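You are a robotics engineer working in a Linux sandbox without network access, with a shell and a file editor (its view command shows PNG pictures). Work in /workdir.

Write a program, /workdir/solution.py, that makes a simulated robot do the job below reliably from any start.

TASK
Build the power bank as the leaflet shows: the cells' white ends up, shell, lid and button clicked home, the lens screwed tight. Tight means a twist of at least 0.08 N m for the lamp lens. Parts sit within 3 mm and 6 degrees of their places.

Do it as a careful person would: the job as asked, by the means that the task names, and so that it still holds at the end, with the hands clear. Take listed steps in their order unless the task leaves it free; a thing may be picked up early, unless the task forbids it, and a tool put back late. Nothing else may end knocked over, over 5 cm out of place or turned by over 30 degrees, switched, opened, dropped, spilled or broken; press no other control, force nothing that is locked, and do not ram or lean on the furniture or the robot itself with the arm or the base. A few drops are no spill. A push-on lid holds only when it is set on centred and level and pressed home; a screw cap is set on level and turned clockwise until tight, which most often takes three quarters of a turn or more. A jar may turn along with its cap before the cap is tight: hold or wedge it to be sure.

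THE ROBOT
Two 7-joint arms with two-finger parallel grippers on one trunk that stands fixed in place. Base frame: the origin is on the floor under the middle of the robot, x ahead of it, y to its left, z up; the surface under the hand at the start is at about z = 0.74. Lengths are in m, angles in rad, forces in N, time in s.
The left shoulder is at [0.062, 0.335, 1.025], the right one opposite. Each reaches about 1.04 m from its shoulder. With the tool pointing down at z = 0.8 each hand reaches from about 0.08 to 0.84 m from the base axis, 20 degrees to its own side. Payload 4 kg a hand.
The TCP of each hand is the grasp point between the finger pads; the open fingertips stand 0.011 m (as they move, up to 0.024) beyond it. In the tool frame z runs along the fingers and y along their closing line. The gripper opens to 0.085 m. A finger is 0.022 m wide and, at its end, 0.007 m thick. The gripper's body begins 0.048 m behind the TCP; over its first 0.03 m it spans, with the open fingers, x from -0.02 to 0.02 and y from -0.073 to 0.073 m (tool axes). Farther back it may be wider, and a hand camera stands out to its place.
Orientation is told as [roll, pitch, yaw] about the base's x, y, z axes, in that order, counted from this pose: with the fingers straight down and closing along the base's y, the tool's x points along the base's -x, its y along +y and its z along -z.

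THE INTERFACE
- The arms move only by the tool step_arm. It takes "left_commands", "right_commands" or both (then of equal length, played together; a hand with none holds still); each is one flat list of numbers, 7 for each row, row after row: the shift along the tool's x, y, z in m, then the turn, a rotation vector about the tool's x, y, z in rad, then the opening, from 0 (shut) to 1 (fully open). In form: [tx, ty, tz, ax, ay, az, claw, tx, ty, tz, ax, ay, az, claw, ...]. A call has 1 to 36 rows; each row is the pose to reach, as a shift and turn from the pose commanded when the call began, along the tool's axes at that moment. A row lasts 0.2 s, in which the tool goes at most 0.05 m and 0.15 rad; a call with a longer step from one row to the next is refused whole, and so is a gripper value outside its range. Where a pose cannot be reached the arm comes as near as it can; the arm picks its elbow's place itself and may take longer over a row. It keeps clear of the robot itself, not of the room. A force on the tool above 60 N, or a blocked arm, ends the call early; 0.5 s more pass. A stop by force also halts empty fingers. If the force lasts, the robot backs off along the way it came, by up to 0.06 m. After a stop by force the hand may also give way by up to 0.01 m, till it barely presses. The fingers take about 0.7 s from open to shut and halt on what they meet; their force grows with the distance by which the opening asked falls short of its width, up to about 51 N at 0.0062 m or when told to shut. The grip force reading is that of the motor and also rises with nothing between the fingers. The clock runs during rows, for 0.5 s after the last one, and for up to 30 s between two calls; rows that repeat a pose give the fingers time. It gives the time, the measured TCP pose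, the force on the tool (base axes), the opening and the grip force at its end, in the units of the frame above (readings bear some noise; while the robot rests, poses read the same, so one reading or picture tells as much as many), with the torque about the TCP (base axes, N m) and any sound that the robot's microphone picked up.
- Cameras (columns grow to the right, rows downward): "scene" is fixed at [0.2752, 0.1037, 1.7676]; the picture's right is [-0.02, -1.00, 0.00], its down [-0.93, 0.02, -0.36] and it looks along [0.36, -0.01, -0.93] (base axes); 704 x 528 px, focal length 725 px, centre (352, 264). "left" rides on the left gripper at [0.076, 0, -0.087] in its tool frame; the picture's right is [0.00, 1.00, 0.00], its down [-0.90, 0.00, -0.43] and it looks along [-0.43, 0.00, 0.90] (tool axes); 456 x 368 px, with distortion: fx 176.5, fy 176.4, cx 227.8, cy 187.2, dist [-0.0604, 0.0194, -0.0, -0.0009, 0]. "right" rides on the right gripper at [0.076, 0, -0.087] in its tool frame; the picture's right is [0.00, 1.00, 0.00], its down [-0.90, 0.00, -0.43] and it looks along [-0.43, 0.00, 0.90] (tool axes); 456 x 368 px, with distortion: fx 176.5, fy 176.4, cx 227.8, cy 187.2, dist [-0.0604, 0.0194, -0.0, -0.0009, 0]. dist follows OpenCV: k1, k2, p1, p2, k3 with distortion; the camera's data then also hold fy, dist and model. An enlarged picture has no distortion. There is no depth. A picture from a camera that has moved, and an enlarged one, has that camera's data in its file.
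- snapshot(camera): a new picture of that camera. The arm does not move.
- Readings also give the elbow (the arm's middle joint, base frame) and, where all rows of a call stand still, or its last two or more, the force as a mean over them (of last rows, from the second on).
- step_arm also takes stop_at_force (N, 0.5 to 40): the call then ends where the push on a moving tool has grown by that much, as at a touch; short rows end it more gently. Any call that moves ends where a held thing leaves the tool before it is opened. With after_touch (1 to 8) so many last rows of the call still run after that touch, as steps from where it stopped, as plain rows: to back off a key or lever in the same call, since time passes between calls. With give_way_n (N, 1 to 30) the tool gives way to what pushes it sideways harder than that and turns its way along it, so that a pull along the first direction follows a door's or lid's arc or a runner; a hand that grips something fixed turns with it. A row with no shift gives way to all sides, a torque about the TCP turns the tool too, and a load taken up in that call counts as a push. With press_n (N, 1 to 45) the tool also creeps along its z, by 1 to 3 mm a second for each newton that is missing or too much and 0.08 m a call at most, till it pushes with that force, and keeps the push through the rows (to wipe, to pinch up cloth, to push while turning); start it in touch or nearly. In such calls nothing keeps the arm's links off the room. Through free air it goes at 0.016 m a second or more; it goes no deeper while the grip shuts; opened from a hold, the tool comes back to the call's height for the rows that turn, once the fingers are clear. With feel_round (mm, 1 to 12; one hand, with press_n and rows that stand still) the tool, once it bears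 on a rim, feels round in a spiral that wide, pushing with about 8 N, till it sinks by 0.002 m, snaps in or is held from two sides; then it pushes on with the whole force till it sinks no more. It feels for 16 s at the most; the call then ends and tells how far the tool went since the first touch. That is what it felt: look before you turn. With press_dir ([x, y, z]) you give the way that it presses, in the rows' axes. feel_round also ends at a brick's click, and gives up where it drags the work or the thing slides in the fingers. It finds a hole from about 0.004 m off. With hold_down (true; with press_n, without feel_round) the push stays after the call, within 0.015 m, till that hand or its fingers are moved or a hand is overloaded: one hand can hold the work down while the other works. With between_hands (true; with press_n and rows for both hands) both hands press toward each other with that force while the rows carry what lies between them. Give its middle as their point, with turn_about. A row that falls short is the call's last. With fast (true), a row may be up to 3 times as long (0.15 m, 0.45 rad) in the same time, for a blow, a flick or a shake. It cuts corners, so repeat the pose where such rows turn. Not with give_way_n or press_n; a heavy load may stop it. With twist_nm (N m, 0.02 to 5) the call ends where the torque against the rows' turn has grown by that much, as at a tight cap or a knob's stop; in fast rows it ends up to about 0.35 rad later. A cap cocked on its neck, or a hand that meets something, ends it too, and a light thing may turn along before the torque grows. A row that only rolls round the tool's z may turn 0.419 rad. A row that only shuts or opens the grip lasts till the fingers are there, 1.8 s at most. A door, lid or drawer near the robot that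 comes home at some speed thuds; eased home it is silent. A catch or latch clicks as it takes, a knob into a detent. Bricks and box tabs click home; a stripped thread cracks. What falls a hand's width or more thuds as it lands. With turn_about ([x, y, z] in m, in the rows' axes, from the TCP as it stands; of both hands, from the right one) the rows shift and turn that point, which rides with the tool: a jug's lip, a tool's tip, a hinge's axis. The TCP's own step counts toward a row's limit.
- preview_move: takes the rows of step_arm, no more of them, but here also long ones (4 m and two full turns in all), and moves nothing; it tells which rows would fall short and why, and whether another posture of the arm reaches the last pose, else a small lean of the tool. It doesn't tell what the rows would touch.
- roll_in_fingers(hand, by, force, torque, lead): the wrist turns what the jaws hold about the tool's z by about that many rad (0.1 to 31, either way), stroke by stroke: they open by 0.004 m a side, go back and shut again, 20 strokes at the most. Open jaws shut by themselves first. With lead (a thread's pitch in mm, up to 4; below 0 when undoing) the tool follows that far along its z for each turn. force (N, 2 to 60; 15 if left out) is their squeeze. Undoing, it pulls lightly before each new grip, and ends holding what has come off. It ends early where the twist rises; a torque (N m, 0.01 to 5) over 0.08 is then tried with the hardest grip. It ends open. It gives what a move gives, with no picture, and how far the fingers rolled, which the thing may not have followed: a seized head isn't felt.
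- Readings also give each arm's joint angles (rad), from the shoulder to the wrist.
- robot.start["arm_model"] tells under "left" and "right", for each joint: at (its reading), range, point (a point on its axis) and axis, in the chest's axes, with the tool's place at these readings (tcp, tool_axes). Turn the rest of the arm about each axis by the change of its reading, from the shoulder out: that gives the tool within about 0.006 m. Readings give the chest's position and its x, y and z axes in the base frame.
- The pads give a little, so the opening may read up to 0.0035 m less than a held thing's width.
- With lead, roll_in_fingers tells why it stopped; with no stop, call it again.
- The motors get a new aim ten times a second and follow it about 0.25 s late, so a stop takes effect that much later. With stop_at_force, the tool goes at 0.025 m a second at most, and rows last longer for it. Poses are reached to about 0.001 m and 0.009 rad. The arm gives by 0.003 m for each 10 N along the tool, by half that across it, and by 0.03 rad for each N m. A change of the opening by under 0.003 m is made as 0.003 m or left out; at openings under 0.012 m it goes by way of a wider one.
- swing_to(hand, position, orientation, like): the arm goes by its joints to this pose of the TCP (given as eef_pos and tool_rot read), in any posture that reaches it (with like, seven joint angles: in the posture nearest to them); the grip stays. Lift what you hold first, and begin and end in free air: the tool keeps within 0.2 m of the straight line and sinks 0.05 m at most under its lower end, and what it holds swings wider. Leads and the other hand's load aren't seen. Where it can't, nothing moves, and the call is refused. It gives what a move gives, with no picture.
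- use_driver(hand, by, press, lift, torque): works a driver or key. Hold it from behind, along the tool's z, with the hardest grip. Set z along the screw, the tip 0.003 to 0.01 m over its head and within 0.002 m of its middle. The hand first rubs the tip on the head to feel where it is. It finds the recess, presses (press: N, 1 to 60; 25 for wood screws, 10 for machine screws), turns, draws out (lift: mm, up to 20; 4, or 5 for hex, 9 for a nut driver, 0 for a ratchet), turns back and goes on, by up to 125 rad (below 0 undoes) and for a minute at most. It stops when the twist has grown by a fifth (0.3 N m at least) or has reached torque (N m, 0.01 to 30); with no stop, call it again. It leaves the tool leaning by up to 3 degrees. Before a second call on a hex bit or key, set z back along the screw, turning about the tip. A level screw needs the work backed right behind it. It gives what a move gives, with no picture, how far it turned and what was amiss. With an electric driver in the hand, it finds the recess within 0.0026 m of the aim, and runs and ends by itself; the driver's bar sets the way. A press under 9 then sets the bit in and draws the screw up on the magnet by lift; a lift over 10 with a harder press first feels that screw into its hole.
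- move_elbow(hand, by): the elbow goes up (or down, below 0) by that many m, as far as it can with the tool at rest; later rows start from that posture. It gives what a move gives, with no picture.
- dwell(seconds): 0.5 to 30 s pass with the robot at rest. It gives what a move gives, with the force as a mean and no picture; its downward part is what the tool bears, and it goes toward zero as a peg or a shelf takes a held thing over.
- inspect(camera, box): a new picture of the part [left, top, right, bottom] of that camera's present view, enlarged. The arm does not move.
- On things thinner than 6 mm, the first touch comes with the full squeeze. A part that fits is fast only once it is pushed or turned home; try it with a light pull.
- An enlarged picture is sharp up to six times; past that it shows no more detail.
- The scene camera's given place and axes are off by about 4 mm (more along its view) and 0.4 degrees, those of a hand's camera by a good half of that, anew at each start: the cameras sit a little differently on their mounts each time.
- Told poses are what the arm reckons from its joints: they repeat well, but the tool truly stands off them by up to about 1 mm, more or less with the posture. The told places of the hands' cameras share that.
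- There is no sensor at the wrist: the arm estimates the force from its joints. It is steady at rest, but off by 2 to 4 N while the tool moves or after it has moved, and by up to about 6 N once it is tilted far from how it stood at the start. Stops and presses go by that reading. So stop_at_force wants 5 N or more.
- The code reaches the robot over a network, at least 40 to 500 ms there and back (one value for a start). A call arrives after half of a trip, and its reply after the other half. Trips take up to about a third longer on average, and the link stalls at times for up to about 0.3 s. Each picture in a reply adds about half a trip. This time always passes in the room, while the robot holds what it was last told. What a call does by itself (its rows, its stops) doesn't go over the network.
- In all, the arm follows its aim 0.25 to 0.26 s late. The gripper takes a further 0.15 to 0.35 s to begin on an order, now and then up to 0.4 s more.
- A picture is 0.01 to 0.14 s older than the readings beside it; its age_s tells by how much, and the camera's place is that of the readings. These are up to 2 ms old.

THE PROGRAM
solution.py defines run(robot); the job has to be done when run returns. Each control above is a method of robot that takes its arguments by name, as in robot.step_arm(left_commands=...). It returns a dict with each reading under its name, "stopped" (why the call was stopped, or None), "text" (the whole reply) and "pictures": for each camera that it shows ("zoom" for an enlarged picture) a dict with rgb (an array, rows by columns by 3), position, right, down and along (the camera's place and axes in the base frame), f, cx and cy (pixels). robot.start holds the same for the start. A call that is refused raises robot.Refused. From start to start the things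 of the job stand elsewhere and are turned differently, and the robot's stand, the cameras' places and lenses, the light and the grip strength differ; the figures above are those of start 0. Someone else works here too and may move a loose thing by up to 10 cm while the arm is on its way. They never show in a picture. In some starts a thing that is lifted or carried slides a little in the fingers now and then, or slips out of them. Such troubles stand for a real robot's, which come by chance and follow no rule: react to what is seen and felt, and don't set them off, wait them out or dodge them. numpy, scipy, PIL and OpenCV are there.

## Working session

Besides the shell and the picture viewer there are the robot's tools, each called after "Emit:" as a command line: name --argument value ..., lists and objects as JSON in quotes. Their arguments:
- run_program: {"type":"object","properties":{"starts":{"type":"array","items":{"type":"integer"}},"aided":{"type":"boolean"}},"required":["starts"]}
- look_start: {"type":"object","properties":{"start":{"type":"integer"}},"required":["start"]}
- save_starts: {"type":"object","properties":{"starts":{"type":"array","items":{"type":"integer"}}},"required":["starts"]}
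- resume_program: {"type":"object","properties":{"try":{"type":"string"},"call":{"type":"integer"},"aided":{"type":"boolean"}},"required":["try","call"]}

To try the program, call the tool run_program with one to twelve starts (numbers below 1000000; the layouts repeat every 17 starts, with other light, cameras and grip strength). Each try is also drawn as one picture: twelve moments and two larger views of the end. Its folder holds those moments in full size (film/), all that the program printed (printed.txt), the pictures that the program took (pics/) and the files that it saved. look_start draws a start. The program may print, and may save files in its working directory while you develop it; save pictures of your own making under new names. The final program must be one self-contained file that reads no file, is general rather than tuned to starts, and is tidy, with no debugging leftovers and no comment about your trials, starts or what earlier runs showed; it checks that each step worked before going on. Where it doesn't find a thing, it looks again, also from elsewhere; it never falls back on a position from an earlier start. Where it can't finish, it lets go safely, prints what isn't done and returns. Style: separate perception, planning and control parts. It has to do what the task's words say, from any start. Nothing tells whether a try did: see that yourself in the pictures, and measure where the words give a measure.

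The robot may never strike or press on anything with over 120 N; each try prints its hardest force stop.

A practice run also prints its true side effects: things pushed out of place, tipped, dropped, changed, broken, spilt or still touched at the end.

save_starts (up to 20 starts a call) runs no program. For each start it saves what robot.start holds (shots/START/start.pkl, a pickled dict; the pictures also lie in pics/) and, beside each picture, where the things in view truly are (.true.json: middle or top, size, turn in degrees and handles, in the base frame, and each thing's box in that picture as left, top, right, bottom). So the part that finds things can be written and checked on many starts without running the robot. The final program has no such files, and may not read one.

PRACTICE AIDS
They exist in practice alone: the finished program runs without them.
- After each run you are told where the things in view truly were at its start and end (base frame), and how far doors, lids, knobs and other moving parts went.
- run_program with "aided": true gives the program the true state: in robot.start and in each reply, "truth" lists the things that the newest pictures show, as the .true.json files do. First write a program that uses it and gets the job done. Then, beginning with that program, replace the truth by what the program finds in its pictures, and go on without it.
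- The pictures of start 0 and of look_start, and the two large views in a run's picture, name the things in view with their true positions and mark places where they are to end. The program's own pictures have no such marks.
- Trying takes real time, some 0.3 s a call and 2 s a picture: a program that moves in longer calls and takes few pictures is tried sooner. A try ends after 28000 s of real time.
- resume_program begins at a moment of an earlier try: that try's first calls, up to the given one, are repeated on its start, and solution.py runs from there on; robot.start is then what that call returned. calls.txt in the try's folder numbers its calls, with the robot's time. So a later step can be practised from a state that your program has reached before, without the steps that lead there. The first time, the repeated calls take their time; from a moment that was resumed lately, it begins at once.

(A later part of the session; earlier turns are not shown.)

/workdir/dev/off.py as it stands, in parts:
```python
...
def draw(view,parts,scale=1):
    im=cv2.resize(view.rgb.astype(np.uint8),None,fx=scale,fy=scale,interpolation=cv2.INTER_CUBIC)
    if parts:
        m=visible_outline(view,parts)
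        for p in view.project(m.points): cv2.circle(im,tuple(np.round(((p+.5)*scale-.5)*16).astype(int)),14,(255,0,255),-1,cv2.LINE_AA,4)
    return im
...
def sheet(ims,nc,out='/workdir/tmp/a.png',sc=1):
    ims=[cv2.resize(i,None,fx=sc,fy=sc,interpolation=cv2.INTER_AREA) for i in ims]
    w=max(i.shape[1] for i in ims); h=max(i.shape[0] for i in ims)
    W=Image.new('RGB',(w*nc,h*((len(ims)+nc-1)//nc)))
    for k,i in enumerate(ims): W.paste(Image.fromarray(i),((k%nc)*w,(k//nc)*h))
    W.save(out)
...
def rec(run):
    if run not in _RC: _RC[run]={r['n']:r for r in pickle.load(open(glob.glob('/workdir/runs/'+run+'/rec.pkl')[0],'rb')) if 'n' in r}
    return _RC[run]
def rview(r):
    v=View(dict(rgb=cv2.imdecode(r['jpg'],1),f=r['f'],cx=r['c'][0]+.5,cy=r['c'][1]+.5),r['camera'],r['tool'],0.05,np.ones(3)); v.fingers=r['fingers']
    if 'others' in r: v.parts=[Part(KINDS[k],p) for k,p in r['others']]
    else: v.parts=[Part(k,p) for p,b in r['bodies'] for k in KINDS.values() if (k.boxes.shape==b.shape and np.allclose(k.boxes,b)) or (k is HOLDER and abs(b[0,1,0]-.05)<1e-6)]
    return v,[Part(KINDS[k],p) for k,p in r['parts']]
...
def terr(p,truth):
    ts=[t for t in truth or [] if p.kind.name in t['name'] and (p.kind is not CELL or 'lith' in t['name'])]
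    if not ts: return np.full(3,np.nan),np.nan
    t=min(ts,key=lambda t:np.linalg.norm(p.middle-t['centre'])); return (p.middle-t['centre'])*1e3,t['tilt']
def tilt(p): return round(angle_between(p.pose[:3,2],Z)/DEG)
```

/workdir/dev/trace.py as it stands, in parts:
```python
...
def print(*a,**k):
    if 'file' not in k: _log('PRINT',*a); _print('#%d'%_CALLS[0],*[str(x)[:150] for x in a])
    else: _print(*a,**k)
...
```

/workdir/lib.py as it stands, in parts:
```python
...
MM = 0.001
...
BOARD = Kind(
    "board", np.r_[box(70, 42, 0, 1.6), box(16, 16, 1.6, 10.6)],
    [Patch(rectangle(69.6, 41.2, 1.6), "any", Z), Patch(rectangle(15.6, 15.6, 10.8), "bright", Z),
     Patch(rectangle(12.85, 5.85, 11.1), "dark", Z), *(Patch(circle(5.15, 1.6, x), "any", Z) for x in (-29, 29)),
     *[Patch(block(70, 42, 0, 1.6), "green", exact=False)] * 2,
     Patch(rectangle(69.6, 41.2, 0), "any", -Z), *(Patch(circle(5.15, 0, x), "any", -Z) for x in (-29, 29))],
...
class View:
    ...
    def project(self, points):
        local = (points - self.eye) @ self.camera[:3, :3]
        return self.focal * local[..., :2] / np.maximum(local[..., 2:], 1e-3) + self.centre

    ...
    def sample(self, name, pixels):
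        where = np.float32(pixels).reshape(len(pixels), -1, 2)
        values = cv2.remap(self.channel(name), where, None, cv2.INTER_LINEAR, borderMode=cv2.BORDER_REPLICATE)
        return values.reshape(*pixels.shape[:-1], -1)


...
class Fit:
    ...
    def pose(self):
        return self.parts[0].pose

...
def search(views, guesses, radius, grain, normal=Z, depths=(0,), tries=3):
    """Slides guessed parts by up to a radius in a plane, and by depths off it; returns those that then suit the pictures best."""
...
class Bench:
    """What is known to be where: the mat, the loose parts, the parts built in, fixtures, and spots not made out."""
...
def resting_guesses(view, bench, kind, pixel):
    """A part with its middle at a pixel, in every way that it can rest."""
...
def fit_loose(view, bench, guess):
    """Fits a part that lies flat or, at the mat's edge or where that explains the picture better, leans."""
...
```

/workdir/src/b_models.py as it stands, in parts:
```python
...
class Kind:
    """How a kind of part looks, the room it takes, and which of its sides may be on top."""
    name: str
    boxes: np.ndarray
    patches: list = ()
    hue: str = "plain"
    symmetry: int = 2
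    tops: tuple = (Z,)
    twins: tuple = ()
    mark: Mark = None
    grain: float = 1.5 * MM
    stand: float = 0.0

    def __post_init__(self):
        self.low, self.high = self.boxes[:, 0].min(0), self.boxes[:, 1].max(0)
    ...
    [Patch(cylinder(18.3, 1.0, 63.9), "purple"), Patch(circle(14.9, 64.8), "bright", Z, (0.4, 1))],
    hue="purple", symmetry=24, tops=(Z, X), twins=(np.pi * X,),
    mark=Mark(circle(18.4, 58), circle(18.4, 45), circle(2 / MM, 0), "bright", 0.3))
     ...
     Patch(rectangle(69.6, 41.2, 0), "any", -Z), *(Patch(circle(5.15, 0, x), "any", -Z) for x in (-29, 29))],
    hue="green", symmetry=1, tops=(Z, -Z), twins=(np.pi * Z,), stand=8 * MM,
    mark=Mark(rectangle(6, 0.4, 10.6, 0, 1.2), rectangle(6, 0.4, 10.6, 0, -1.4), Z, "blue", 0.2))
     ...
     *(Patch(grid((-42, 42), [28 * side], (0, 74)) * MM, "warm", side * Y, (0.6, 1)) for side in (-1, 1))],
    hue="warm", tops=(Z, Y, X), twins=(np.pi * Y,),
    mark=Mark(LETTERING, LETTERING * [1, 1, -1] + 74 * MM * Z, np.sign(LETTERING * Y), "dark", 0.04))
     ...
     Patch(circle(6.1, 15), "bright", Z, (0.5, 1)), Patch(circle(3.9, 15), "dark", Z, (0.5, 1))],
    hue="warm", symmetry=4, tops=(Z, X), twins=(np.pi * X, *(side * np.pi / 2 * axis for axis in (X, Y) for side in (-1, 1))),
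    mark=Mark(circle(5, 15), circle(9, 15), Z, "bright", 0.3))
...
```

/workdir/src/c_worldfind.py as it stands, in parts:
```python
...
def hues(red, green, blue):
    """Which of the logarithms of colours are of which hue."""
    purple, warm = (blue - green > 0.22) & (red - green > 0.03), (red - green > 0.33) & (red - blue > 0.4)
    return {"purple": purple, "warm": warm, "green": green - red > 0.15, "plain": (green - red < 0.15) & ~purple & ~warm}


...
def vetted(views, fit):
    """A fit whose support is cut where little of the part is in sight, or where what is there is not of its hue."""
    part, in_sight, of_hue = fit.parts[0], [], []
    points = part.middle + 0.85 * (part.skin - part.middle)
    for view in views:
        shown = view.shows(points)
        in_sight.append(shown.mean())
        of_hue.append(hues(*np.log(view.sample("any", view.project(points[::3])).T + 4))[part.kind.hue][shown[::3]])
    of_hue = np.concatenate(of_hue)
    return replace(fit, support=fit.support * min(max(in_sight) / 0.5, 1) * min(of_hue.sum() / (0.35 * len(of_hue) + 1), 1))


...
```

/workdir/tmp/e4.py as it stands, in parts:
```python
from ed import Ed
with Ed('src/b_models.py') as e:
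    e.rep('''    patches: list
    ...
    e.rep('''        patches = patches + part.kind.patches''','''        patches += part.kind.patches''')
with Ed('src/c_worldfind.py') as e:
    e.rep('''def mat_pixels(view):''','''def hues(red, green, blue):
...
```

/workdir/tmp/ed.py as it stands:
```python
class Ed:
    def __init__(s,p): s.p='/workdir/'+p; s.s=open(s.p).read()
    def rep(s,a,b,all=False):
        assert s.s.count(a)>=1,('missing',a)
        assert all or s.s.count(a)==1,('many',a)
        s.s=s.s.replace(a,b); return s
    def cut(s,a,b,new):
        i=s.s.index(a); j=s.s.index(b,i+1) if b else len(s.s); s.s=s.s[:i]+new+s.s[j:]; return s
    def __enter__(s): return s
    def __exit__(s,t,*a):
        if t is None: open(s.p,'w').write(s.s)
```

```bash
cd /workdir && cat src/g_builder.py
```

```text
class Robot:
    """Both arms at the bench: only one works at a time, and the other is parked."""

    def __init__(self, robot):
        self.arms = {side: Arm(robot, side) for side in Planner.SIDES}
        self.arm = self.arms["right"]
        self.bench = self.planner = self.load = None

    def set_up(self):
        """Calibrates the cameras, and finds the mat with one hand over each of its ends."""
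        views = []
        for stations in ({"right": -0.25, "left": 0.33}, {"right": -0.33, "left": 0.2}, {"left": 0.42, "right": -0.1}):
            for side, y in stations.items():
                arm = self.arms[side]
                arm.swing(self.lookout(y))
                if arm.mount is CAMERA_MOUNT:
                    arm.calibrate()
                views.append(arm.look_wide())
                arm.gains = arm.gains * white_balance(views[-1])
            mat = find_mat(views)
            if mat is not None:
                self.bench = Bench(mat)
                self.planner = Planner(self.bench, {side: arm.kinematics for side, arm in self.arms.items()})
                self.use("left")
                return
        raise Trouble("the mat is not to be seen")

    @staticmethod
    def lookout(y):
        """A pose high over the bench, with the camera toward its middle."""
        return tool_down([0.5, y, 1.05], np.sign(y) * 90 * DEG)

    def use(self, side):
        if self.arm.side != side:
            self.park()
            self.arm = self.arms[side]
        return self.arm

    def park(self):
        if self.planner:
            self.swing(self.planner.parks[self.arm.side])

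    def swing(self, goal):
        """Raises the empty hand and swings it to a high goal, which also undoes any drift of the elbow."""
        arm = self.arm
        arm.move(arm.kinematics.drawn_in(shifted(arm.pose, max(1.02 - arm.pose[2, 3], 0) * Z)))
        arm.swing(goal)

    def travel(self, goal):
        """Takes the working hand and its load to a goal in free air."""
        arm = self.arm
        if arm.wound_up() and not self.load:
            self.swing(self.lookout(0.25 if arm.side == "left" else -0.25))
        load = self.load.skin if self.load else np.zeros((0, 3))
        (up, over), roll = self.planner.route(arm.side, arm.pose, arm.joints, goal, max(arm.opening, arm.width), load)
        reach = arm.kinematics.drawn_in
        stopped = arm.play(map(reach, [*arm.line(arm.pose, up), *arm.line(up, over, roll=roll), over]))
        stopped = stopped or arm.play(map(reach, [*arm.line(arm.pose, goal, pace=0.7), goal, goal]))
        miss = difference(arm.pose, reach(goal))
        if stopped or np.linalg.norm(miss[:3]) > 5 * MM or np.linalg.norm(miss[3:]) > 3 * DEG:
            raise Trouble(stopped or f"the {arm.side} arm did not get to its goal")

    def go_and_look(self, point, height, bearing, slant):
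        """Takes a camera to where it sees a point; tells whether one can get there."""
        viewpoint = self.planner.viewpoint(point, height, bearing, slant, self.arm.side)
        if viewpoint:
            self.use(viewpoint[0]).opening = FULL_OPENING
            self.travel(viewpoint[1])
        return bool(viewpoint)


class Scout:
    """Keeps what is known of the bench up to date."""

    LIKELY, SURE = 0.48, 0.7
    STATIONS = [((x, -30), 0.39) for x in (-300, -100, 100, 300)] + [
        (place, 0.3) for place in [(380, -150), (200, -200), (0, -200), (-200, -200), (-380, -150),
                                   (-380, 60), (-200, 60), (0, 60), (200, 60), (380, 60)]]

    def __init__(self, robot):
        self.robot, self.bench = robot, robot.bench

    def look(self, point, radius, *subjects):
        """A view round a point, that knows what may hide the subjects in it."""
        view, load = self.robot.arm.look_at(point, radius), self.robot.load
        view.parts = [part for part in self.bench.things(*subjects) if np.linalg.norm((part.middle - point)[:2]) < 0.2]
        view.parts += [replace(load, pose=view.tool @ load.pose)] if load else []
        return view

    def sweep(self, point, radius):
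        """Identifies whatever shows round a point and is not known yet; returns the parts that it found."""
        bench, load, found = self.bench, self.robot.load, []
        view = self.robot.arm.look(point + box_corners([-radius, -radius, 0], [radius, radius, 0]))
        held = [(view.tool @ load.pose, load.kind.boxes)] if load else []
        masks = colour_masks(view, bench)
        explained = silhouette(view, held + [part.body for part in bench.things()], 6 * MM)
        explained |= np.linalg.norm(view.on_plane(np.indices(view.size).T, MAT_TOP) - point, axis=-1) > 1.5 * radius
        for _ in range(25):
            blob = next_blob(view, masks, explained)
            if blob is None:
                break
            pixels, middle, kinds = blob
            part = self.make_out(view.on_plane(middle, MAT_TOP + 0.02), kinds)
            found += [part] if part else []
            shape = silhouette(view, [part.body] if part else [], 6 * MM)
            explained |= shape if (shape & pixels).sum() > 0.2 * pixels.sum() else shape | pixels
        return found

    def make_out(self, spot, kinds):
        """Notes and returns the part of one of these kinds that rests at a spot; if none does, notes the spot."""
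        kinds = [kind for kind in kinds if kind is CELL or not any(part.kind is kind for part in self.bench.built)]
        if not kinds:
            return None
        view = self.look(spot, 0.012 + 1.3 * max(kind.radius for kind in kinds))
        fit = identify(view, self.bench, kinds, spot)
        if fit.support < self.LIKELY:
            self.bench.puzzles.append((spot, kinds))
            return None
        part = replace(fit.parts[0], doubtful=fit.support < self.SURE)
        tell_apart([view], part)
        self.bench.add(part)
        return part

    def sweep_at(self, station, height):
        point = apply(self.bench.mat, np.r_[station, 0] * MM)
        if self.robot.go_and_look(point, height, 90 * DEG * np.sign(station[0] + 1), 8 * DEG):
            self.sweep(point, 0.5 * height)

    def survey(self):
        """Finds what is on the bench, and the holder above all."""
        for station in self.STATIONS:
            if station in self.STATIONS[:4] or not self.bench.built:
                self.sweep_at(*station)
        if not self.bench.built:
            raise Trouble("the holder is not to be seen")

    def study(self, kind, spot):
        """Looks from three sides for a part that may lie at a spot in any attitude; tells whether it is there."""
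        bench, radius = self.bench, 25 * MM + 1.5 * kind.radius
        hints = [part for part in bench.loose if part.doubtful and np.linalg.norm(part.middle - spot) < kind.radius]
        views = [self.look(spot, radius, *hints) for bearing in np.array([180, 70, -70]) * DEG
                 if self.robot.go_and_look(spot, 0.22, bearing, 22 * DEG)]
        fit = locate(views, bench, kind, spot, [part for part in hints if part.kind is kind]) if views else Fit([])
        bench.puzzles = [(other, [k for k in kinds if k is not kind or np.linalg.norm(other - spot) > 25 * MM])
                         for other, kinds in bench.puzzles]
        if fit.support < self.LIKELY:
            return False
        part = Part(kind, fit.pose, studied=True)
        tell_apart(views, part)
        bench.loose = [other for other in bench.loose if other not in hints]
        bench.add(part)
        return True

    def follow_leads(self, kind, leads, studied):
        """Studies one spot after another, but for those studied already, until a part of this kind is found."""
        for spot in leads:
            if all(np.linalg.norm(spot - other) > 25 * MM for other in studied):
                studied.append(spot)
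                if self.study(kind, spot):
                    return

    def seek_near(self, kind, last_seen):
        """Seeks a part that has been moved or has fallen: round where it was last seen, and on the build if that is near."""
        point = np.r_[last_seen[:2], MAT_TOP]
        if self.robot.go_and_look(point, 0.32, np.pi, 15 * DEG):
            for part in self.sweep(point, 0.15):
                part.doubtful |= part.kind is kind
        leads = sorted(self.bench.leads(kind), key=lambda lead: np.linalg.norm(lead - point))
        leads += [self.bench.built[-1].middle, point + 0.02 * Z]
        self.follow_leads(kind, [lead for lead in leads if np.linalg.norm((lead - point)[:2]) < 0.18], [])

    def find(self, kind):
        """The loose parts of a kind. If none is known for sure, one is sought all over the bench."""
        def known(doubtful=False):
            return [part for part in self.bench.loose if part.kind is kind and part.doubtful == doubtful]

        studied = []
        for station in [None, *self.STATIONS]:
            if station and not known():
                self.sweep_at(*station)
            if not known():
                self.follow_leads(kind, self.bench.leads(kind), studied)
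        if not known() + known(doubtful=True):
            raise Trouble(f"no {kind.name} is to be seen")
        return known() or known(doubtful=True)

    def check(self, part):
        """Looks closely at a loose part and brings its pose up to date; returns the view, or None if the part is gone."""
        view = self.look(part.middle, 0.012 + 1.2 * part.kind.radius, part)
        if view.shows(part.skin).mean() < 0.35:
            part.doubtful = not part.studied
            return view
        kept = vetted([view], refine([view], [part], slack((2, 2, 0.7), 1.5)))
        fit = identify(view, self.bench, [part.kind], part.middle)
        if kept.support > fit.support + (-0.1 if part.studied else 0.05):
            fit = kept
        if fit.support < self.LIKELY:
            self.bench.loose.remove(part)
            return None
        seen = Part(part.kind, aligned(fit.parts[0], part.pose))
        unmoved = alike(seen, part, 6 * MM, 15 * DEG)
        part.pose, part.told_apart, part.studied = seen.pose, part.told_apart and unmoved, part.studied and unmoved
        part.doubtful = fit.support < self.SURE and not part.studied
        tell_apart([view], part)
        return view

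    def examine(self, part):
        """Looks at a part from its sides until it is clear which way round it is."""
        views, facing = [], part.pose[:3, 1 if abs(part.pose[2, 1]) < 0.7 else 0]
        bearings = np.arctan2(facing[1], facing[0]) + np.array([0, 180, 90, 270]) * DEG
        for bearing in [*sorted(bearings[:2], key=np.cos), *sorted(bearings[2:], key=np.cos)]:
            if not part.told_apart and part in self.bench.loose and self.robot.go_and_look(part.middle, 0.25, bearing, 30 * DEG):
                views += filter(None, [self.check(part)])
        if views:
            tell_apart(views, part)

    def check_load(self):
        """Measures how the part sits in the fingers."""
        arm, load = self.robot.arm, self.robot.load
        view = arm.look_at(apply(arm.pose, load.middle), 0.01 + 1.1 * load.kind.radius)
        fit = fit_held(view, replace(load, pose=view.tool @ load.pose))
        if fit.support < self.LIKELY:
            raise Trouble(f"the {load.kind.name} does not show in the fingers")
        load.pose = inverse(view.tool) @ aligned(fit.parts[0], view.tool @ load.pose)

    def check_built(self, part):
        """Fits a part of the build, along with the close-fitting parts on it."""
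        built = self.bench.built
        group = [part] + [other for other in built[built.index(part) + 1:] if other.kind is not CELL]
        return polish(self.look(part.middle, 0.008 + 1.1 * part.kind.radius, *group), group, slack((2, 2, 0.5), (0.3, 0.3, 2)))

    def confirm(self, part):
        """Whether a part that was just built in shows in its place, from where the hand is or else from elsewhere."""
        for bearing in (None, np.pi, np.pi / 2, -np.pi / 2):
            if bearing is None or self.robot.go_and_look(part.middle, 0.2, bearing, 10 * DEG):
                fit = self.check_built(part)
                if fit.support > 0.55 and alike(fit.parts[0], part, 3 * MM, 6 * DEG):
                    return True
        return False


class Builder:
    """Takes the leaflet's steps one by one."""

    SQUEEZE, TRIES = 7 * MM, 14
    TIGHT, THREAD_PITCH = 0.15, 1 * MM

    def __init__(self, robot):
        self.robot, self.bench, self.planner, self.scout = robot, robot.bench, robot.planner, Scout(robot)
        self.missed, self.fastened = [], False

    def install(self, seat):
        """Brings a part into its seat, setting it down on the way if need be, and fastens it there."""
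        for _ in range(self.TRIES):
            try:
                leg = self.reach_for_part(seat)
                if leg and self.carry(leg, seat):
                    break
            except Trouble as trouble:
                print(f"{seat.kind.name}: {trouble}")
                self.let_go(self.robot.arm.width + 8 * MM)
        else:
            raise Failure(f"the {seat.kind.name} could not be built in")
        if seat.fastening == "press" and not self.fastened:
            self.press_home(self.bench.built[-1], seat.press_gap)

    def reach_for_part(self, seat):
        """Plans the next carry and takes the hand over its part. Returns it if all is still as planned there."""
        while self.missed:
            self.scout.seek_near(*self.missed.pop())
        parts = self.scout.find(seat.kind)
        if not any(part.told_apart for part in parts):
            self.scout.examine(parts[0])
            if parts[0] not in self.bench.loose:
                self.missed.append((seat.kind, parts[0].middle))
                return None
            parts = parts[:1]
        leg = self.planner.next_leg(parts, seat)
        if leg is None:
            self.bench.loose.clear()
            self.scout.survey()
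            raise Trouble("there is no way to take it")
        self.robot.use(leg.side).opening = leg.grip.opening
        self.robot.travel(leg.tool @ make_pose(-Planner.HOVER * Z))
        planned = replace(leg.part)
        if self.scout.check(leg.part) is None:
            self.missed.append((planned.kind, planned.middle))
            return None
        crowded = self.scout.sweep(np.r_[leg.part.middle[:2], MAT_TOP], 0.08)
        news = leg.part.told_apart != planned.told_apart or leg.part.doubtful > planned.doubtful
        return leg if alike(leg.part, planned, 4 * MM, 6 * DEG) and not crowded and not news else None

    def carry(self, leg, seat):
        """Makes one carry; tells whether it put the part in its seat."""
        self.take(leg)
        try:
            self.put_in(leg, seat) if leg.to_seat else self.set_down(leg, leg.goal)
        except Trouble:
            self.put_back(leg)
            raise
        return leg.to_seat

    def put_back(self, leg):
        """Stands a part that is still in the fingers where it came from; one that is not, is to be sought below them."""
        for _ in range(3):
            if self.holding(leg.grip):
                try:
                    return self.set_down(leg, leg.part.pose @ leg.spin, unseen=True)
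                except Trouble as trouble:
                    print(f"{leg.part.kind.name}: {trouble}")
        if self.holding(leg.grip):
            self.robot.arm.feel_to(shifted(self.robot.arm.pose, -0.25 * Z), near=0.0, speed=0.025)
        self.missed.append((leg.part.kind, self.robot.arm.pose[:3, 3]))

    def holding(self, grip):
        return self.robot.load is not None and -4.5 * MM < self.robot.arm.width - grip.width < 2.5 * MM

    def take(self, leg):
        arm, name = self.robot.arm, leg.part.kind.name
        arm.move(leg.tool @ make_pose((5 * MM - Planner.HOVER) * Z))
        if not arm.feel_to(leg.tool, near=2.5 * MM, speed=0.025):
            raise Trouble(f"the fingers met something on their way to the {name}")
        arm.set_opening(leg.grip.width - self.SQUEEZE)
        self.robot.load = Part(leg.part.kind, inverse(leg.grip.tool), leg.part.told_apart)
        self.bench.loose.remove(leg.part)
        if not self.holding(leg.grip) or arm.move(shifted(arm.pose, 0.02 * Z), pace=0.3):
            self.missed.append((leg.part.kind, leg.part.middle))
            raise Trouble(f"the fingers did not get hold of the {name}")

    def let_go(self, gap):
        arm = self.robot.arm
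        arm.set_opening(gap)
        self.robot.load = None
        arm.move(arm.kinematics.drawn_in(arm.pose @ make_pose(-Planner.HOVER * Z)), pace=0.4)

    def set_down(self, leg, goal, unseen=False):
        """Stands the load on the bench."""
        arm, load = self.robot.arm, self.robot.load
        spot, will_tip = apply(goal, load.kind.middle), 0.1 < abs(goal[2, 2]) < 0.99
        self.robot.travel(shifted(goal @ inverse(load.pose), 0.06 * Z))
        if not unseen and self.scout.sweep(np.r_[spot[:2], MAT_TOP], 0.08):
            raise Trouble("something has come to where it was to be set down")
        if not unseen and not will_tip:
            self.scout.check_load()
        tool = goal @ inverse(load.pose)
        arm.move(shifted(tool, 0.02 * Z), pace=0.4)
        arm.feel_to(shifted(tool, -2 * MM * Z), near=5 * MM)
        arm.move(shifted(arm.pose, 1 * MM * Z))
        self.let_go(leg.grip.opening)
        if will_tip:
            self.missed.append((load.kind, spot))
        else:
            self.bench.add(replace(load, pose=goal))

    def put_in(self, leg, seat):
        """Lowers the load into its seat, fastens it if that is done with it in the fingers, and lets go of it."""
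        arm, base = self.robot.arm, self.bench.built_in(seat.base)
        spin = inverse(seat.on(base.pose)) @ leg.goal
        above = self.bench.top_of_build() + 10 * MM
        for _ in range(3):
            snaps = arm.snaps
            goal = self.line_up(seat, base, spin, above)
            tool = goal @ inverse(self.robot.load.pose)
            seated = arm.feel_to(shifted(tool, (seat.rest - 3 * MM) * Z), near=5.5 * MM)
            if not self.holding(leg.grip):
                raise Trouble("it has slipped out of the fingers")
            self.fastened = arm.snaps > snaps
            if seated and seat.fastening == "push":
                seated = self.fastened = self.fastened or arm.press_until_click()
            elif seated and seat.fastening == "screw":
                seated = self.fastened = self.screw_tight(goal, leg.grip)
            if seated:
                break
            arm.move(shifted(arm.pose, (above - goal[2, 3] + tool[2, 3] - arm.pose[2, 3]) * Z), pace=0.3)
        else:
            raise Trouble("it does not go into its seat")
        self.let_go(leg.grip.width + 8 * MM)
        self.bench.built.append(Part(seat.kind, seat.on(base.pose)))
        if not self.fastened and not self.scout.confirm(self.bench.built[-1]):
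            self.bench.built.pop()
            raise Trouble("it does not show in its place")

    def line_up(self, seat, base, spin, above):
        """Measures the build and the load, and holds the load at a height over its seat; returns the load's goal."""
        arm, load = self.robot.arm, self.robot.load

        def over(goal):
            return shifted(goal, (above - goal[2, 3]) * Z) @ inverse(load.pose)

        self.robot.travel(self.planner.look_past_load(arm.side, over(seat.on(base.pose) @ spin)))
        goal = seat.on(self.measure_base(base)) @ spin
        arm.move(shifted(over(goal), 8 * MM * Z), pace=0.5)
        self.scout.check_load()
        if angle_between(over(goal)[:3, 2], -Z) > 8 * DEG:
            raise Trouble("it has swung in the fingers")
        arm.move(over(goal), pace=0.3)
        return goal

    def measure_base(self, base):
        """Brings the build's pose up to date from the part that the next one goes on; returns it as this arm sees it."""
        fit = self.scout.check_built(base)
        if fit.support < Scout.LIKELY:
            raise Trouble(f"the {base.kind.name} does not show where it was")
        level = make_pose([*fit.pose[:2, 3], base.pose[2, 3]], turn(np.arctan2(fit.pose[1, 0], fit.pose[0, 0]) * Z))
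        motion = level @ inverse(base.pose)
        for part in self.bench.built:
            part.pose = motion @ part.pose
        return shifted(level, np.clip(fit.pose[2, 3] - level[2, 3], -1.5 * MM, 1.5 * MM) * Z)

    def screw_tight(self, goal, grip):
        """Takes a new, level grip on the seated load and screws it down. If it binds at once, undoes it again."""
        arm = self.robot.arm
        arm.set_opening(grip.width + 8 * MM)
        arm.move(shifted(goal @ grip.tool, 2 * MM * Z), pace=0.2)
        turned, tight = arm.screw(8 * np.pi, self.TIGHT, self.THREAD_PITCH)
        if tight and turned > 1.5 * np.pi:
            return True
        if tight:
            arm.screw(-turned - np.pi, self.TIGHT, self.THREAD_PITCH)
        arm.set_opening(grip.width - self.SQUEEZE)
        self.robot.load.pose = inverse(grip.tool)
        return False

    def press_home(self, part, gap):
        """Presses on a part's top with the fingertips until it clicks."""
        arm = self.robot.arm
        top = part.pose[2, 3] + (14.7 * MM if part.kind is LID else part.kind.high[2])
        tool = tool_down([*part.pose[:2, 3], top + fingertip(gap)], np.arctan2(arm.pose[1, 1], arm.pose[0, 1]) - 90 * DEG)
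        for _ in range(3):
            snaps = arm.snaps
            arm.set_opening(gap)
            self.robot.travel(shifted(tool, 8 * MM * Z))
            arm.feel_to(shifted(tool, -2 * MM * Z), near=5 * MM)
            clicked = arm.snaps > snaps or arm.press_until_click()
            arm.move(shifted(tool, Planner.HOVER * Z), pace=0.4)
            arm.set_opening(FULL_OPENING)
            if clicked:
                return
        raise Failure(f"the {part.kind.name} did not click home")


def run(robot):
    robot, steps = Robot(robot), list(STEPS)
    try:
        robot.set_up()
        builder = Builder(robot)
        builder.scout.survey()
        while steps:
            builder.install(steps[0])
            steps.pop(0)
    except (Trouble, Failure) as reason:
        print(f"Stopped: {reason}. Not done: {', '.join(seat.kind.name for seat in steps)}.")
    try:
        robot.park()
    except Trouble as trouble:
        print(f"The hand could not be parked: {trouble}.")
```

```bash
cd /workdir && cat dev/trace.py dev/drop.py dev/off.py dev/t_reg.py; cat tmp/ev.sh tmp/tr.sh; ls runs
```

```text
# ---- dev tracing hooks
import pickle as _pk, time as _time, os as _os, sys as _sys, traceback as _tb
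np.set_printoptions(suppress=True,precision=1,linewidth=200,legacy='1.25')
_LOG=open('trace.txt','w'); _N=[0]; _T=[0.0]; _TRUTH={}; _CALLS=[0]; _REC=[]; _ELB=[9.]; _MAT=[0.]
def _log(*a): print('%4d %5.0f'%(_CALLS[0],_T[0]),*a,file=_LOG,flush=True)
_print=print
def print(*a,**k):
    if 'file' not in k: _log('PRINT',*a); _print('#%d'%_CALLS[0],*[str(x)[:150] for x in a])
    else: _print(*a,**k)
class _Spy:
    def __init__(s,r): s.r=r; s.start=r.start; s.Refused=r.Refused
    def __getattr__(s,n):
        f=getattr(s.r,n)
        def g(**k):
            r=f(**k); _CALLS[0]+=1; _T[0]=r.get('time',_T[0]); s.last=r
            if 'truth' in r: _TRUTH['now']=r['truth']
            t=r.get('text','')
            if r.get('stopped') or 'heard' in t: _log('    reply',n,(r.get('stopped') or '')[:170],[l for l in t.split('\n') if 'heard' in l])
            if 'press_n' in k:
                sd='left' if 'left_commands' in k else 'right'; _log('  press',k['press_n'],np.array(r[sd+'_eef_pos'])*1e3,'F',np.array(r[sd+'_force']),'w%.1f'%(r[sd+'_width']*1e3))
            if 'right_elbow' in r: _REC.append(dict(call=_CALLS[0],**{x:r[x] for x in r if x.startswith(('left_','right_'))})); _ELB[0]=min(_ELB[0],r['right_elbow'][1])
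            if n=='dwell': _log('    dwell')
            if n=='roll_in_fingers': _log('    rolled',r.get('fingers rolled'),r.get('strokes'),r.get('left_eef_pos'),r.get('right_eef_pos'))
            return r
        return g
def _save(view,parts,tag,**extra):
    _N[0]+=1
    _REC.append(dict(n=_N[0],tag=tag,jpg=cv2.imencode('.png',view.rgb.astype(np.uint8))[1],f=view.focal,c=view.centre,camera=view.camera,tool=view.tool,fingers=view.fingers,parts=[(p.kind.name,p.pose) for p in parts],others=[(p.kind.name,p.pose) for p in view.parts],truth=_TRUTH.get('now'),**extra))
    return '<%d>'%_N[0]
def _err(p):
    ts=[t for t in _TRUTH.get('now') or [] if p.kind.name in t['name'] and (p.kind is not CELL or 'lith' in t['name'])]
    if not ts: return ''
    t=min(ts,key=lambda t:np.linalg.norm(p.middle-t['centre'])); return 'err%s tilt %s'%((p.middle-t['centre'])*1e3,t['tilt'])
def _d(p): return '%s %s t%.0f'%(p.kind.name,p.middle*1e3,angle_between(p.pose[:3,2],Z)/DEG)
_U=np.r_[[MM]*3,[DEG]*3]
_identify=identify
def identify(view,bench,kinds,point):
    f=_identify(view,bench,kinds,point); p=f.parts[0]
    _log('  identify',_save(view,[p],'identify',kinds=[k.name for k in kinds],point=point,mat=bench.mat),_d(p),'s%.2f'%f.support,_err(p) if f.support>.4 else len(kinds)); return f
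_locate=locate
def locate(views,bench,kind,point,hints):
    t0=_time.process_time(); f=_locate(views,bench,kind,point,hints)
    _log('  LOCATE',kind.name,*[_save(v,f.parts,'locate',kind=kind.name,point=point,mat=bench.mat,hints=[h.pose for h in hints],call0=_CALLS[0]) for v in views],*([_d(f.parts[0]),'s%.2f e%.0f'%(f.support,f.extent),_err(f.parts[0])] if f.parts else []),'%.0fs'%(_time.process_time()-t0)); return f
_masks=colour_masks
def colour_masks(view,bench):
    _log('  sweep',_save(view,bench.things(),'sweep',mat=bench.mat)); return _masks(view,bench)
_fit_held=fit_held
def fit_held(view,guess):
    f=_fit_held(view,guess); T=inverse(view.tool); a=T@guess.pose; b=T@aligned(f.parts[0],guess.pose)
    _log('  held',_save(view,f.parts,'held',guess=guess.pose),guess.kind.name,'s%.2f'%f.support,(apply(b,guess.kind.middle)-apply(a,guess.kind.middle))*1e3,turn_vector(b[:3,:3]@a[:3,:3].T)/DEG,_err(f.parts[0])); return f
_cb=Scout.check_built
def check_built(self,part):
    global polish
    keep=polish; got=[]
    def spy(view,*a): got.append(view); return keep(view,*a)
    polish=spy
    try: f=_cb(self,part)
    finally: polish=keep
    _log('  built',_save(got[0],f.parts,'built',guess=part.pose),part.kind.name,'s%.2f e%.0f'%(f.support,f.extent),difference(part.pose,f.pose)/_U,_err(f.parts[0])); return f
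Scout.check_built=check_built
def _wrap(cls,name,after):
    f=getattr(cls,name)
    def g(self,*a,**k):
        t0=_time.process_time(); r=f(self,*a,**k); m=after(self,r,_time.process_time()-t0,*a,**k)
        if m: _log(*m)
        return r
    setattr(cls,name,g)
_tl=lambda T:round(angle_between(T[:3,2],-Z)/DEG)
_wrap(Planner,'next_leg',lambda s,l,dt,parts,seat:('LEG',_d(l.part),l.side,'w%.0f'%(l.grip.width*1e3),'%d>%d'%(_tl(l.tool),_tl(l.goal@l.grip.tool)),'seat' if l.to_seat else apply(l.goal,l.part.kind.middle)*1e3,'c%.1f %.1fs'%(l.cost,dt)) if l else('NO LEG',))
_wrap(Arm,'feel_to',lambda s,r,dt,goal,**k:('  feel',r,s.side[0],'left',(s.pose[:3,3]-goal[:3,3])*1e3,'F',np.array(s.robot.last[s.side+'_force']),'w%.1f'%(s.width*1e3),'q',s.joints))
_wrap(Builder,'take',lambda s,r,dt,leg:('  took w%.1f'%(s.robot.arm.width*1e3),))
_wrap(Builder,'install',lambda s,r,dt,seat:('INSTALLED',seat.kind.name))
_wrap(Scout,'examine',lambda s,r,dt,p:('  examined',_d(p),p.told_apart))
_wrap(Scout,'check',lambda s,r,dt,p:('  checked',_d(p),_err(p),'doubt' if p.doubtful else '','' if r else 'GONE') if p.studied or p.doubtful or not r else None)
_wrap(Robot,'set_up',lambda s,r,dt:_MAT.__setitem__(0,s.bench.mat[1,3]))
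_wrap(Arm,'swing',lambda s,r,dt,g:('  swing',s.side,s.joints))
_wrap(Arm,'calibrate',lambda s,r,dt:('cal',difference(CAMERA_MOUNT,s.mount)/_U))
_run=run
def run(robot):
    try: _run(_Spy(robot))
    except Exception: _log(_tb.format_exc()); _print(_tb.format_exc()[-900:])
    finally: _pk.dump(_REC,open('rec.pkl','wb')); _print('calls',_CALLS[0],'sim %.0f cpu %.0f elbow-wall %.2f'%(_T[0],_time.process_time(),_ELB[0]-_MAT[0]+.61))
# ---- dev: throws parts on purpose, to practise the recovery
_DROPPED=[]; _RNG=[]
_put_in=Builder.put_in
def put_in(self,leg,seat):
    R=self.robot; arm=R.arm; load=R.load
    if not _RNG: _RNG.append(np.random.default_rng(int(abs(arm.mount[0,3])*1e9)%100000))
    rng=_RNG[0]; k=STEPS.index(seat) if False else len(self.bench.built)
    if k in _DROPPED or (seat.kind is CELL and k not in (3,6)): return _put_in(self,leg,seat)
    _DROPPED.append(k); H=self.bench.built[0].pose
    for _ in range(200):
        mode=rng.random()<0.5
        tool=leg.goal@leg.grip.tool
        tool=make_pose(rotation=turn(rng.uniform(-.7,.7)*Z)@tool[:3,:3])
        if mode:
            a=rng.uniform(0,2*np.pi); d=np.array([np.cos(a),np.sin(a)]); d=d/np.abs(d/[.040,.026]).max()+d*rng.uniform(-.006,.015)
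            at=apply(H,[*d,0]); at[2]=self.bench.top_of_build()+rng.uniform(.015,.03)
        else:
            tool=tool@make_pose(rotation=turn(rng.choice([-1,1])*rng.uniform(35,58)*DEG*Y))
            T=Terrain(self.bench,self.bench.things()); sp=self.planner.free_spots(T,.05); sp=sp[self.bench.within_mat(sp)>0]
            if not len(sp): continue
            at=sp[rng.integers(len(sp))]+rng.uniform(.04,.10)*Z
        held=tool@load.pose; mid=apply(held,load.kind.middle); low=apply(held,load.kind.skin)[:,2].min()
        tool=shifted(tool,at-np.r_[mid[:2],low])
        if np.isfinite(self.planner.strain(arm.side,tool)[0]) and np.isfinite(self.planner.crowding(Terrain(self.bench,self.bench.things()),tool[None],leg.grip)[0]): break
    else: return _put_in(self,leg,seat)
    R.travel(tool); o=arm.opening; arm.set_opening(leg.grip.width+.014); arm.move(arm.pose@make_pose(-.03*Z)); arm.set_opening(o)
    _log('DROP',seat.kind.name,'edge' if mode else 'tilt',at*1e3); raise Trouble('thrown')
Builder.put_in=put_in
# offline helpers
import sys,pickle,glob,time; sys.path.insert(0,'/workdir')
from lib import *
import lib
from PIL import Image
np.set_printoptions(suppress=True,precision=2,linewidth=170,legacy='1.25')
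RUNS=sorted(glob.glob('/workdir/runs/01[12]_*'),key=lambda r:int(r.split('start')[1]))
def load(r): return pickle.load(open(r+'/survey.pkl','rb'))
def mk(p,mount=CAMERA_MOUNT,gains=(1,1,1)): return View(p['pic'],p['pose']@mount,p['pose'],p['w'],gains)
def draw(view,parts,scale=1):
    im=cv2.resize(view.rgb.astype(np.uint8),None,fx=scale,fy=scale,interpolation=cv2.INTER_CUBIC)
    if parts:
        m=visible_outline(view,parts)
        for p in view.project(m.points): cv2.circle(im,tuple(np.round(((p+.5)*scale-.5)*16).astype(int)),14,(255,0,255),-1,cv2.LINE_AA,4)
    return im
def label(im,text):
    im=np.ascontiguousarray(im); cv2.putText(im,text,(3,14),0,.5,(0,0,0),3); cv2.putText(im,text,(3,14),0,.5,(255,255,0),1); return im
def sheet(ims,nc,out='/workdir/tmp/a.png',sc=1):
    ims=[cv2.resize(i,None,fx=sc,fy=sc,interpolation=cv2.INTER_AREA) for i in ims]
    w=max(i.shape[1] for i in ims); h=max(i.shape[0] for i in ims)
    W=Image.new('RGB',(w*nc,h*((len(ims)+nc-1)//nc)))
    for k,i in enumerate(ims): W.paste(Image.fromarray(i),((k%nc)*w,(k//nc)*h))
    W.save(out)
U6=np.r_[[MM]*3,[DEG]*3]
KINDS={k.name:k for k in (HOLDER,CELL,COVER,BOARD,SHELL,LID,LENS,BUTTON,STAND)}
_RC={}
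def rec(run):
    if run not in _RC: _RC[run]={r['n']:r for r in pickle.load(open(glob.glob('/workdir/runs/'+run+'/rec.pkl')[0],'rb')) if 'n' in r}
    return _RC[run]
def rview(r):
    v=View(dict(rgb=cv2.imdecode(r['jpg'],1),f=r['f'],cx=r['c'][0]+.5,cy=r['c'][1]+.5),r['camera'],r['tool'],0.05,np.ones(3)); v.fingers=r['fingers']
    if 'others' in r: v.parts=[Part(KINDS[k],p) for k,p in r['others']]
    else: v.parts=[Part(k,p) for p,b in r['bodies'] for k in KINDS.values() if (k.boxes.shape==b.shape and np.allclose(k.boxes,b)) or (k is HOLDER and abs(b[0,1,0]-.05)<1e-6)]
    return v,[Part(KINDS[k],p) for k,p in r['parts']]
def show(items,nc=3,sc=1,out='/workdir/tmp/a.png'):
    ims=[]
    for run,n in items:
        r=rec(run)[n]; v,p=rview(r); ims.append(label(draw(v,[q for q in p if q.kind.patches],1),'%s %d %s'%(run,n,r['tag'])))
    sheet(ims,nc,out,sc)
def terr(p,truth):
    ts=[t for t in truth or [] if p.kind.name in t['name'] and (p.kind is not CELL or 'lith' in t['name'])]
    if not ts: return np.full(3,np.nan),np.nan
    t=min(ts,key=lambda t:np.linalg.norm(p.middle-t['centre'])); return (p.middle-t['centre'])*1e3,t['tilt']
def tilt(p): return round(angle_between(p.pose[:3,2],Z)/DEG)
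# regression of identify / fit_held on recorded views
import sys; sys.path.insert(0,'/workdir/dev')
from off import *
import os,collections
S=collections.defaultdict(list); t0=time.time()
for path in sorted(sum((glob.glob('/workdir/runs/'+a) for a in sys.argv[1:]),[])):
    run=os.path.basename(path)
    for n,r in rec(run).items():
        if r['tag']=='identify' and r['parts']:
            v,(old,)=rview(r); b=Bench(r['mat']); f=identify(v,b,[KINDS[k] for k in r['kinds']],r['point'])
        elif r['tag']=='held' and os.environ.get('HELD'):
            v,(old,)=rview(r); f=fit_held(v,Part(old.kind,r['guess']))
        else: continue
        p=f.parts[0]; e,t=terr(p,r['truth']); eo,_=terr(old,r['truth'])
        if r['tag']=='identify' and not np.linalg.norm(eo)<20 and f.support<.48: continue
        if r['tag']=='identify': S['seen',old.kind.name].append(v.shows(old.skin).mean())
        S[r['tag'],old.kind.name].append(f.support)
        if p.kind is not old.kind or np.linalg.norm(p.middle-old.middle)>.7*MM or f.support<.7: print(run,n,r['tag'],old.kind.name,p.kind.name,'s%.2f'%f.support,'new',e.round(1),tilt(p),'old',eo.round(1),tilt(old),'true',t)
for k in sorted(S): print(k,len(S[k]),np.percentile(S[k],[0,10,50]).round(2))
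print(time.time()-t0)
#!/bin/bash
# ev.sh RUN from to : main events
awk -v a=${2:-0} -v b=${3:-9999} '$1>=a && $1<=b' /workdir/runs/$1/trace.txt | grep -E "LOCATE|DROP|PRINT|LEG|INSTALLED|checked|reply|swing" | sed 's/; the commanded pose is now the measured one//; s/  */ /g; s/\.[0-9]\([] ]\)/\1/g' | cut -c1-135
#!/bin/bash
# tr.sh RUN from to  (call numbers)
awk -v a=$2 -v b=$3 '$1>=a && $1<=b' /workdir/runs/$1/trace.txt | grep -v ' sweep <' | sed 's/; the commanded pose is now the measured one//; s/  */ /g' | cut -c1-150
002_start0
003_start0
004_start8
005_start8
006_start13
007_start13
008_start13
009_start13
010_start13
011_start17
011_start19
011_start20
012_start21
012_start22
012_start23
012_start25
012_start26
012_start27
012_start28
012_start29
012_start31
012_start32
013_start13
014_start0
014_start11
014_start2
014_start3
014_start4
014_start6
015_start2
016_start0
016_start11
016_start2
016_start5
016_start6
016_start8
017_start10
017_start13
017_start4
018_start35
018_start37
018_start38
018_start41
018_start43
018_start44
018_start46
018_start47
019_start48
019_start49
019_start50
```

```bash
cd /workdir/tmp && cat > e1.py <<'EOF'
from ed import Ed
with Ed('src/b_models.py') as e:
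    e.rep('    hue: str = "plain"\n','    hues: tuple = ("plain",)\n')
    e.rep('hue="purple",','hues=("purple", "plain"),')
    e.rep('hue="green",','hues=("green",),')
    e.rep('hue="warm", tops','hues=("warm",), tops')
    e.rep('hue="warm", symmetry','hues=("warm",), symmetry')
with Ed('src/c_worldfind.py') as e:
    e.rep('''        of_hue.append(hues(*np.log(view.sample("any", view.project(points[::3])).T + 4))[part.kind.hue][shown[::3]])
''','''        found = hues(*np.log(view.sample("any", view.project(points[::3])).T + 4))
        of_hue.append(np.any([found[hue] for hue in part.kind.hues], axis=0)[shown[::3]])
''')
EOF
python3 e1.py; cd ..; python3 build.py; timeout 550 python3 dev/t_reg.py '018_start3*' '018_start41' 2>&1 | tail -50
```

```text
1892 lines
018_start35 3 identify cell cell s0.98 new [-0.2  0.5 -0. ] 0 old [0.4 3.6 1.2] 6 true 0
018_start35 83 identify board board s0.76 new [ 2.  -1.6  5.4] 0 old [ 0.8 -0.9  2. ] 0 true 0
018_start37 14 identify button button s0.93 new [-0.8  0.1 -1. ] 93 old [-2.7  1.4 -1.1] 3 true 22
018_start37 65 identify board board s0.87 new [0.  0.7 0.6] 0 old [ 0.8 -0.3  2.7] 1 true 0
018_start37 91 identify lens lens s0.56 new [-0.3  1.6  0.7] 2 old [-0.4  1.6  0.7] 1 true 15
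018_start37 93 identify lens lens s0.57 new [-0.2  1.2  0. ] 8 old [-0.2  1.3  0.3] 3 true 15
018_start38 15 identify shell shell s0.33 new [-1.4 -4.1 14. ] 90 old [-1.4 -4.1 14. ] 90 true 90
018_start38 20 identify shell shell s0.39 new [  3.6 -13.   14. ] 90 old [  3.6 -13.   14. ] 90 true 90
018_start38 66 identify cover cover s0.54 new [ 6.8 -3.1 -1.7] 0 old [ 6.7 -3.3 -1.6] 0 true 9
018_start38 71 identify cover cover s0.55 new [ 7.6 -3.  -2.1] 0 old [ 7.6 -3.  -2.1] 0 true 9
018_start38 76 identify cover cover s0.55 new [ 6.9 -3.1 -1.7] 0 old [ 6.9 -3.1 -1.7] 0 true 9
018_start38 84 identify cover cover s0.55 new [ 6.8 -3.  -1.7] 0 old [ 6.9 -3.  -1.7] 0 true 9
018_start38 88 identify cover cover s0.55 new [-0.   0.8  0.7] 10 old [-0.   0.8  0.7] 10 true 9
018_start38 89 identify cover cover s0.54 new [ 7.  -3.3 -1.8] 0 old [ 7.7 -3.3 -2.2] 0 true 9
018_start38 93 identify cover cover s0.62 new [-0.1  0.8  0.5] 10 old [-0.1  0.7  0.2] 8 true 9
018_start38 94 identify cover cover s0.53 new [ 7.5 -3.4 -2.6] 0 old [ 7.7 -3.3 -2.6] 0 true 9
018_start41 6 identify cell cell s0.64 new [ 0.  -0.7  0.6] 0 old [ 0.  -0.7  0.6] 0 true 0
018_start41 12 identify cell cell s0.68 new [ 0.2 -0.8  0.7] 0 old [ 0.2 -0.8  0.7] 0 true 0
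018_start41 15 identify shell shell s0.37 new [ 1.4 -5.9 14. ] 90 old [0.  0.  0.8] 90 true 90
('identify', 'board') 9 [0.76 0.85 0.98]
('identify', 'button') 10 [0.83 0.92 0.99]
('identify', 'cell') 67 [0.64 0.96 0.97]
('identify', 'cover') 25 [0.53 0.54 0.89]
('identify', 'holder') 4 [1. 1. 1.]
('identify', 'lens') 10 [0.56 0.57 0.85]
('identify', 'lid') 9 [0.84 0.88 0.93]
('identify', 'shell') 17 [0.33 0.38 0.98]
('seen', 'board') 9 [0.96 0.96 0.98]
('seen', 'button') 10 [1. 1. 1.]
('seen', 'cell') 67 [0.83 1.   1.  ]
('seen', 'cover') 25 [0.95 0.95 0.99]
('seen', 'holder') 4 [1. 1. 1.]
('seen', 'lens') 10 [0.93 0.99 1.  ]
('seen', 'lid') 9 [0.91 0.98 1.  ]
('seen', 'shell') 17 [0.38 0.4  1.  ]
65.54986763000488
```

```bash
cd /workdir && cat > tmp/t1.py <<'EOF'
import sys; sys.path.insert(0,'/workdir/dev')
from off import *
run='018_start35'; r=rec(run)[83]
v,(old,)=rview(r); b=Bench(r['mat'])
print([t for t in r['truth'] if 'board' in t['name']])
ims=[]
for g in search([v], resting_guesses(v,b,BOARD,v.project(r['point'])), 8*MM+.45*BOARD.radius, BOARD.grain):
    f=fit_loose(v,b,g); print(terr(g,r['truth']),terr(f.parts[0],r['truth']),f.support,f.extent,f.pose[:3,3],tilt(f.parts[0]))
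    ims.append(draw(v,f.parts,2))
ims.append(draw(v,[],2))
sheet(ims,2,sc=.8)
EOF
python3 tmp/t1.py; tmp/tr.sh 018_start35 0 9999 | grep -n -A6 -B3 "<83>"
```

```text
[{'name': 'charging board', 'centre': [0.561, 0.23, 0.751], 'size': [0.07, 0.042, 0.011], 'yaw': -22.0, 'tilt': 0, 'foot_top_z': [0.746, 0.757]}]
(array([-0.55, -0.53,  0.3 ]), 0) (array([ 0.32, -0.78,  1.08]), 0) 0.7482438462846909 60.210425609051725 [0.56 0.23 0.75] 0
(array([ 2.91, -1.88,  8.3 ]), 0) (array([ 2.04, -1.59,  5.41]), 0) 0.7589128837364121 61.04279711636618 [0.56 0.23 0.75] 0
(array([ 2.39, -2.  ,  0.3 ]), 0) (array([ 1.52, -1.19, -1.01]), 0) 0.5600102333897492 36.6527440808084 [0.56 0.23 0.76] 180
152- 281 624 dwell
153- 283 630 dwell
154- 284 631 dwell
155: 285 631 identify <83> board [561.8 229.1 753. ] t0 s0.81 err[ 0.8 -0.9 2. ] tilt 0
156- 288 638 feel True l left [ 0.5 -0. -0.6] F [ 0.7 1.1 -0.4] w28.4 q [ 0.3 0.8 0.1 1.6 -0.2 0.7 0.3]
157- 290 642 took w15.9
158- 292 647 built <85> cover s0.84 e102 [ 0.3 0.3 0.6 -0.1 -0. 0.1] err[0.7 0.2 0.6] tilt 0
159- 294 649 held <86> board s0.87 [-0.8 0. 0.5] [-0.1 -0.2 0.1] err[ 0.7 -1.3 0.9] tilt 0
160- 296 655 feel True l left [ 0.4 -0.4 3.1] F [-1.1 0.4 4.5] w15.9 q [ 0.4 1. -0.1 1. 0.1 1.2 1.1]
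161- 299 660 dwell
```

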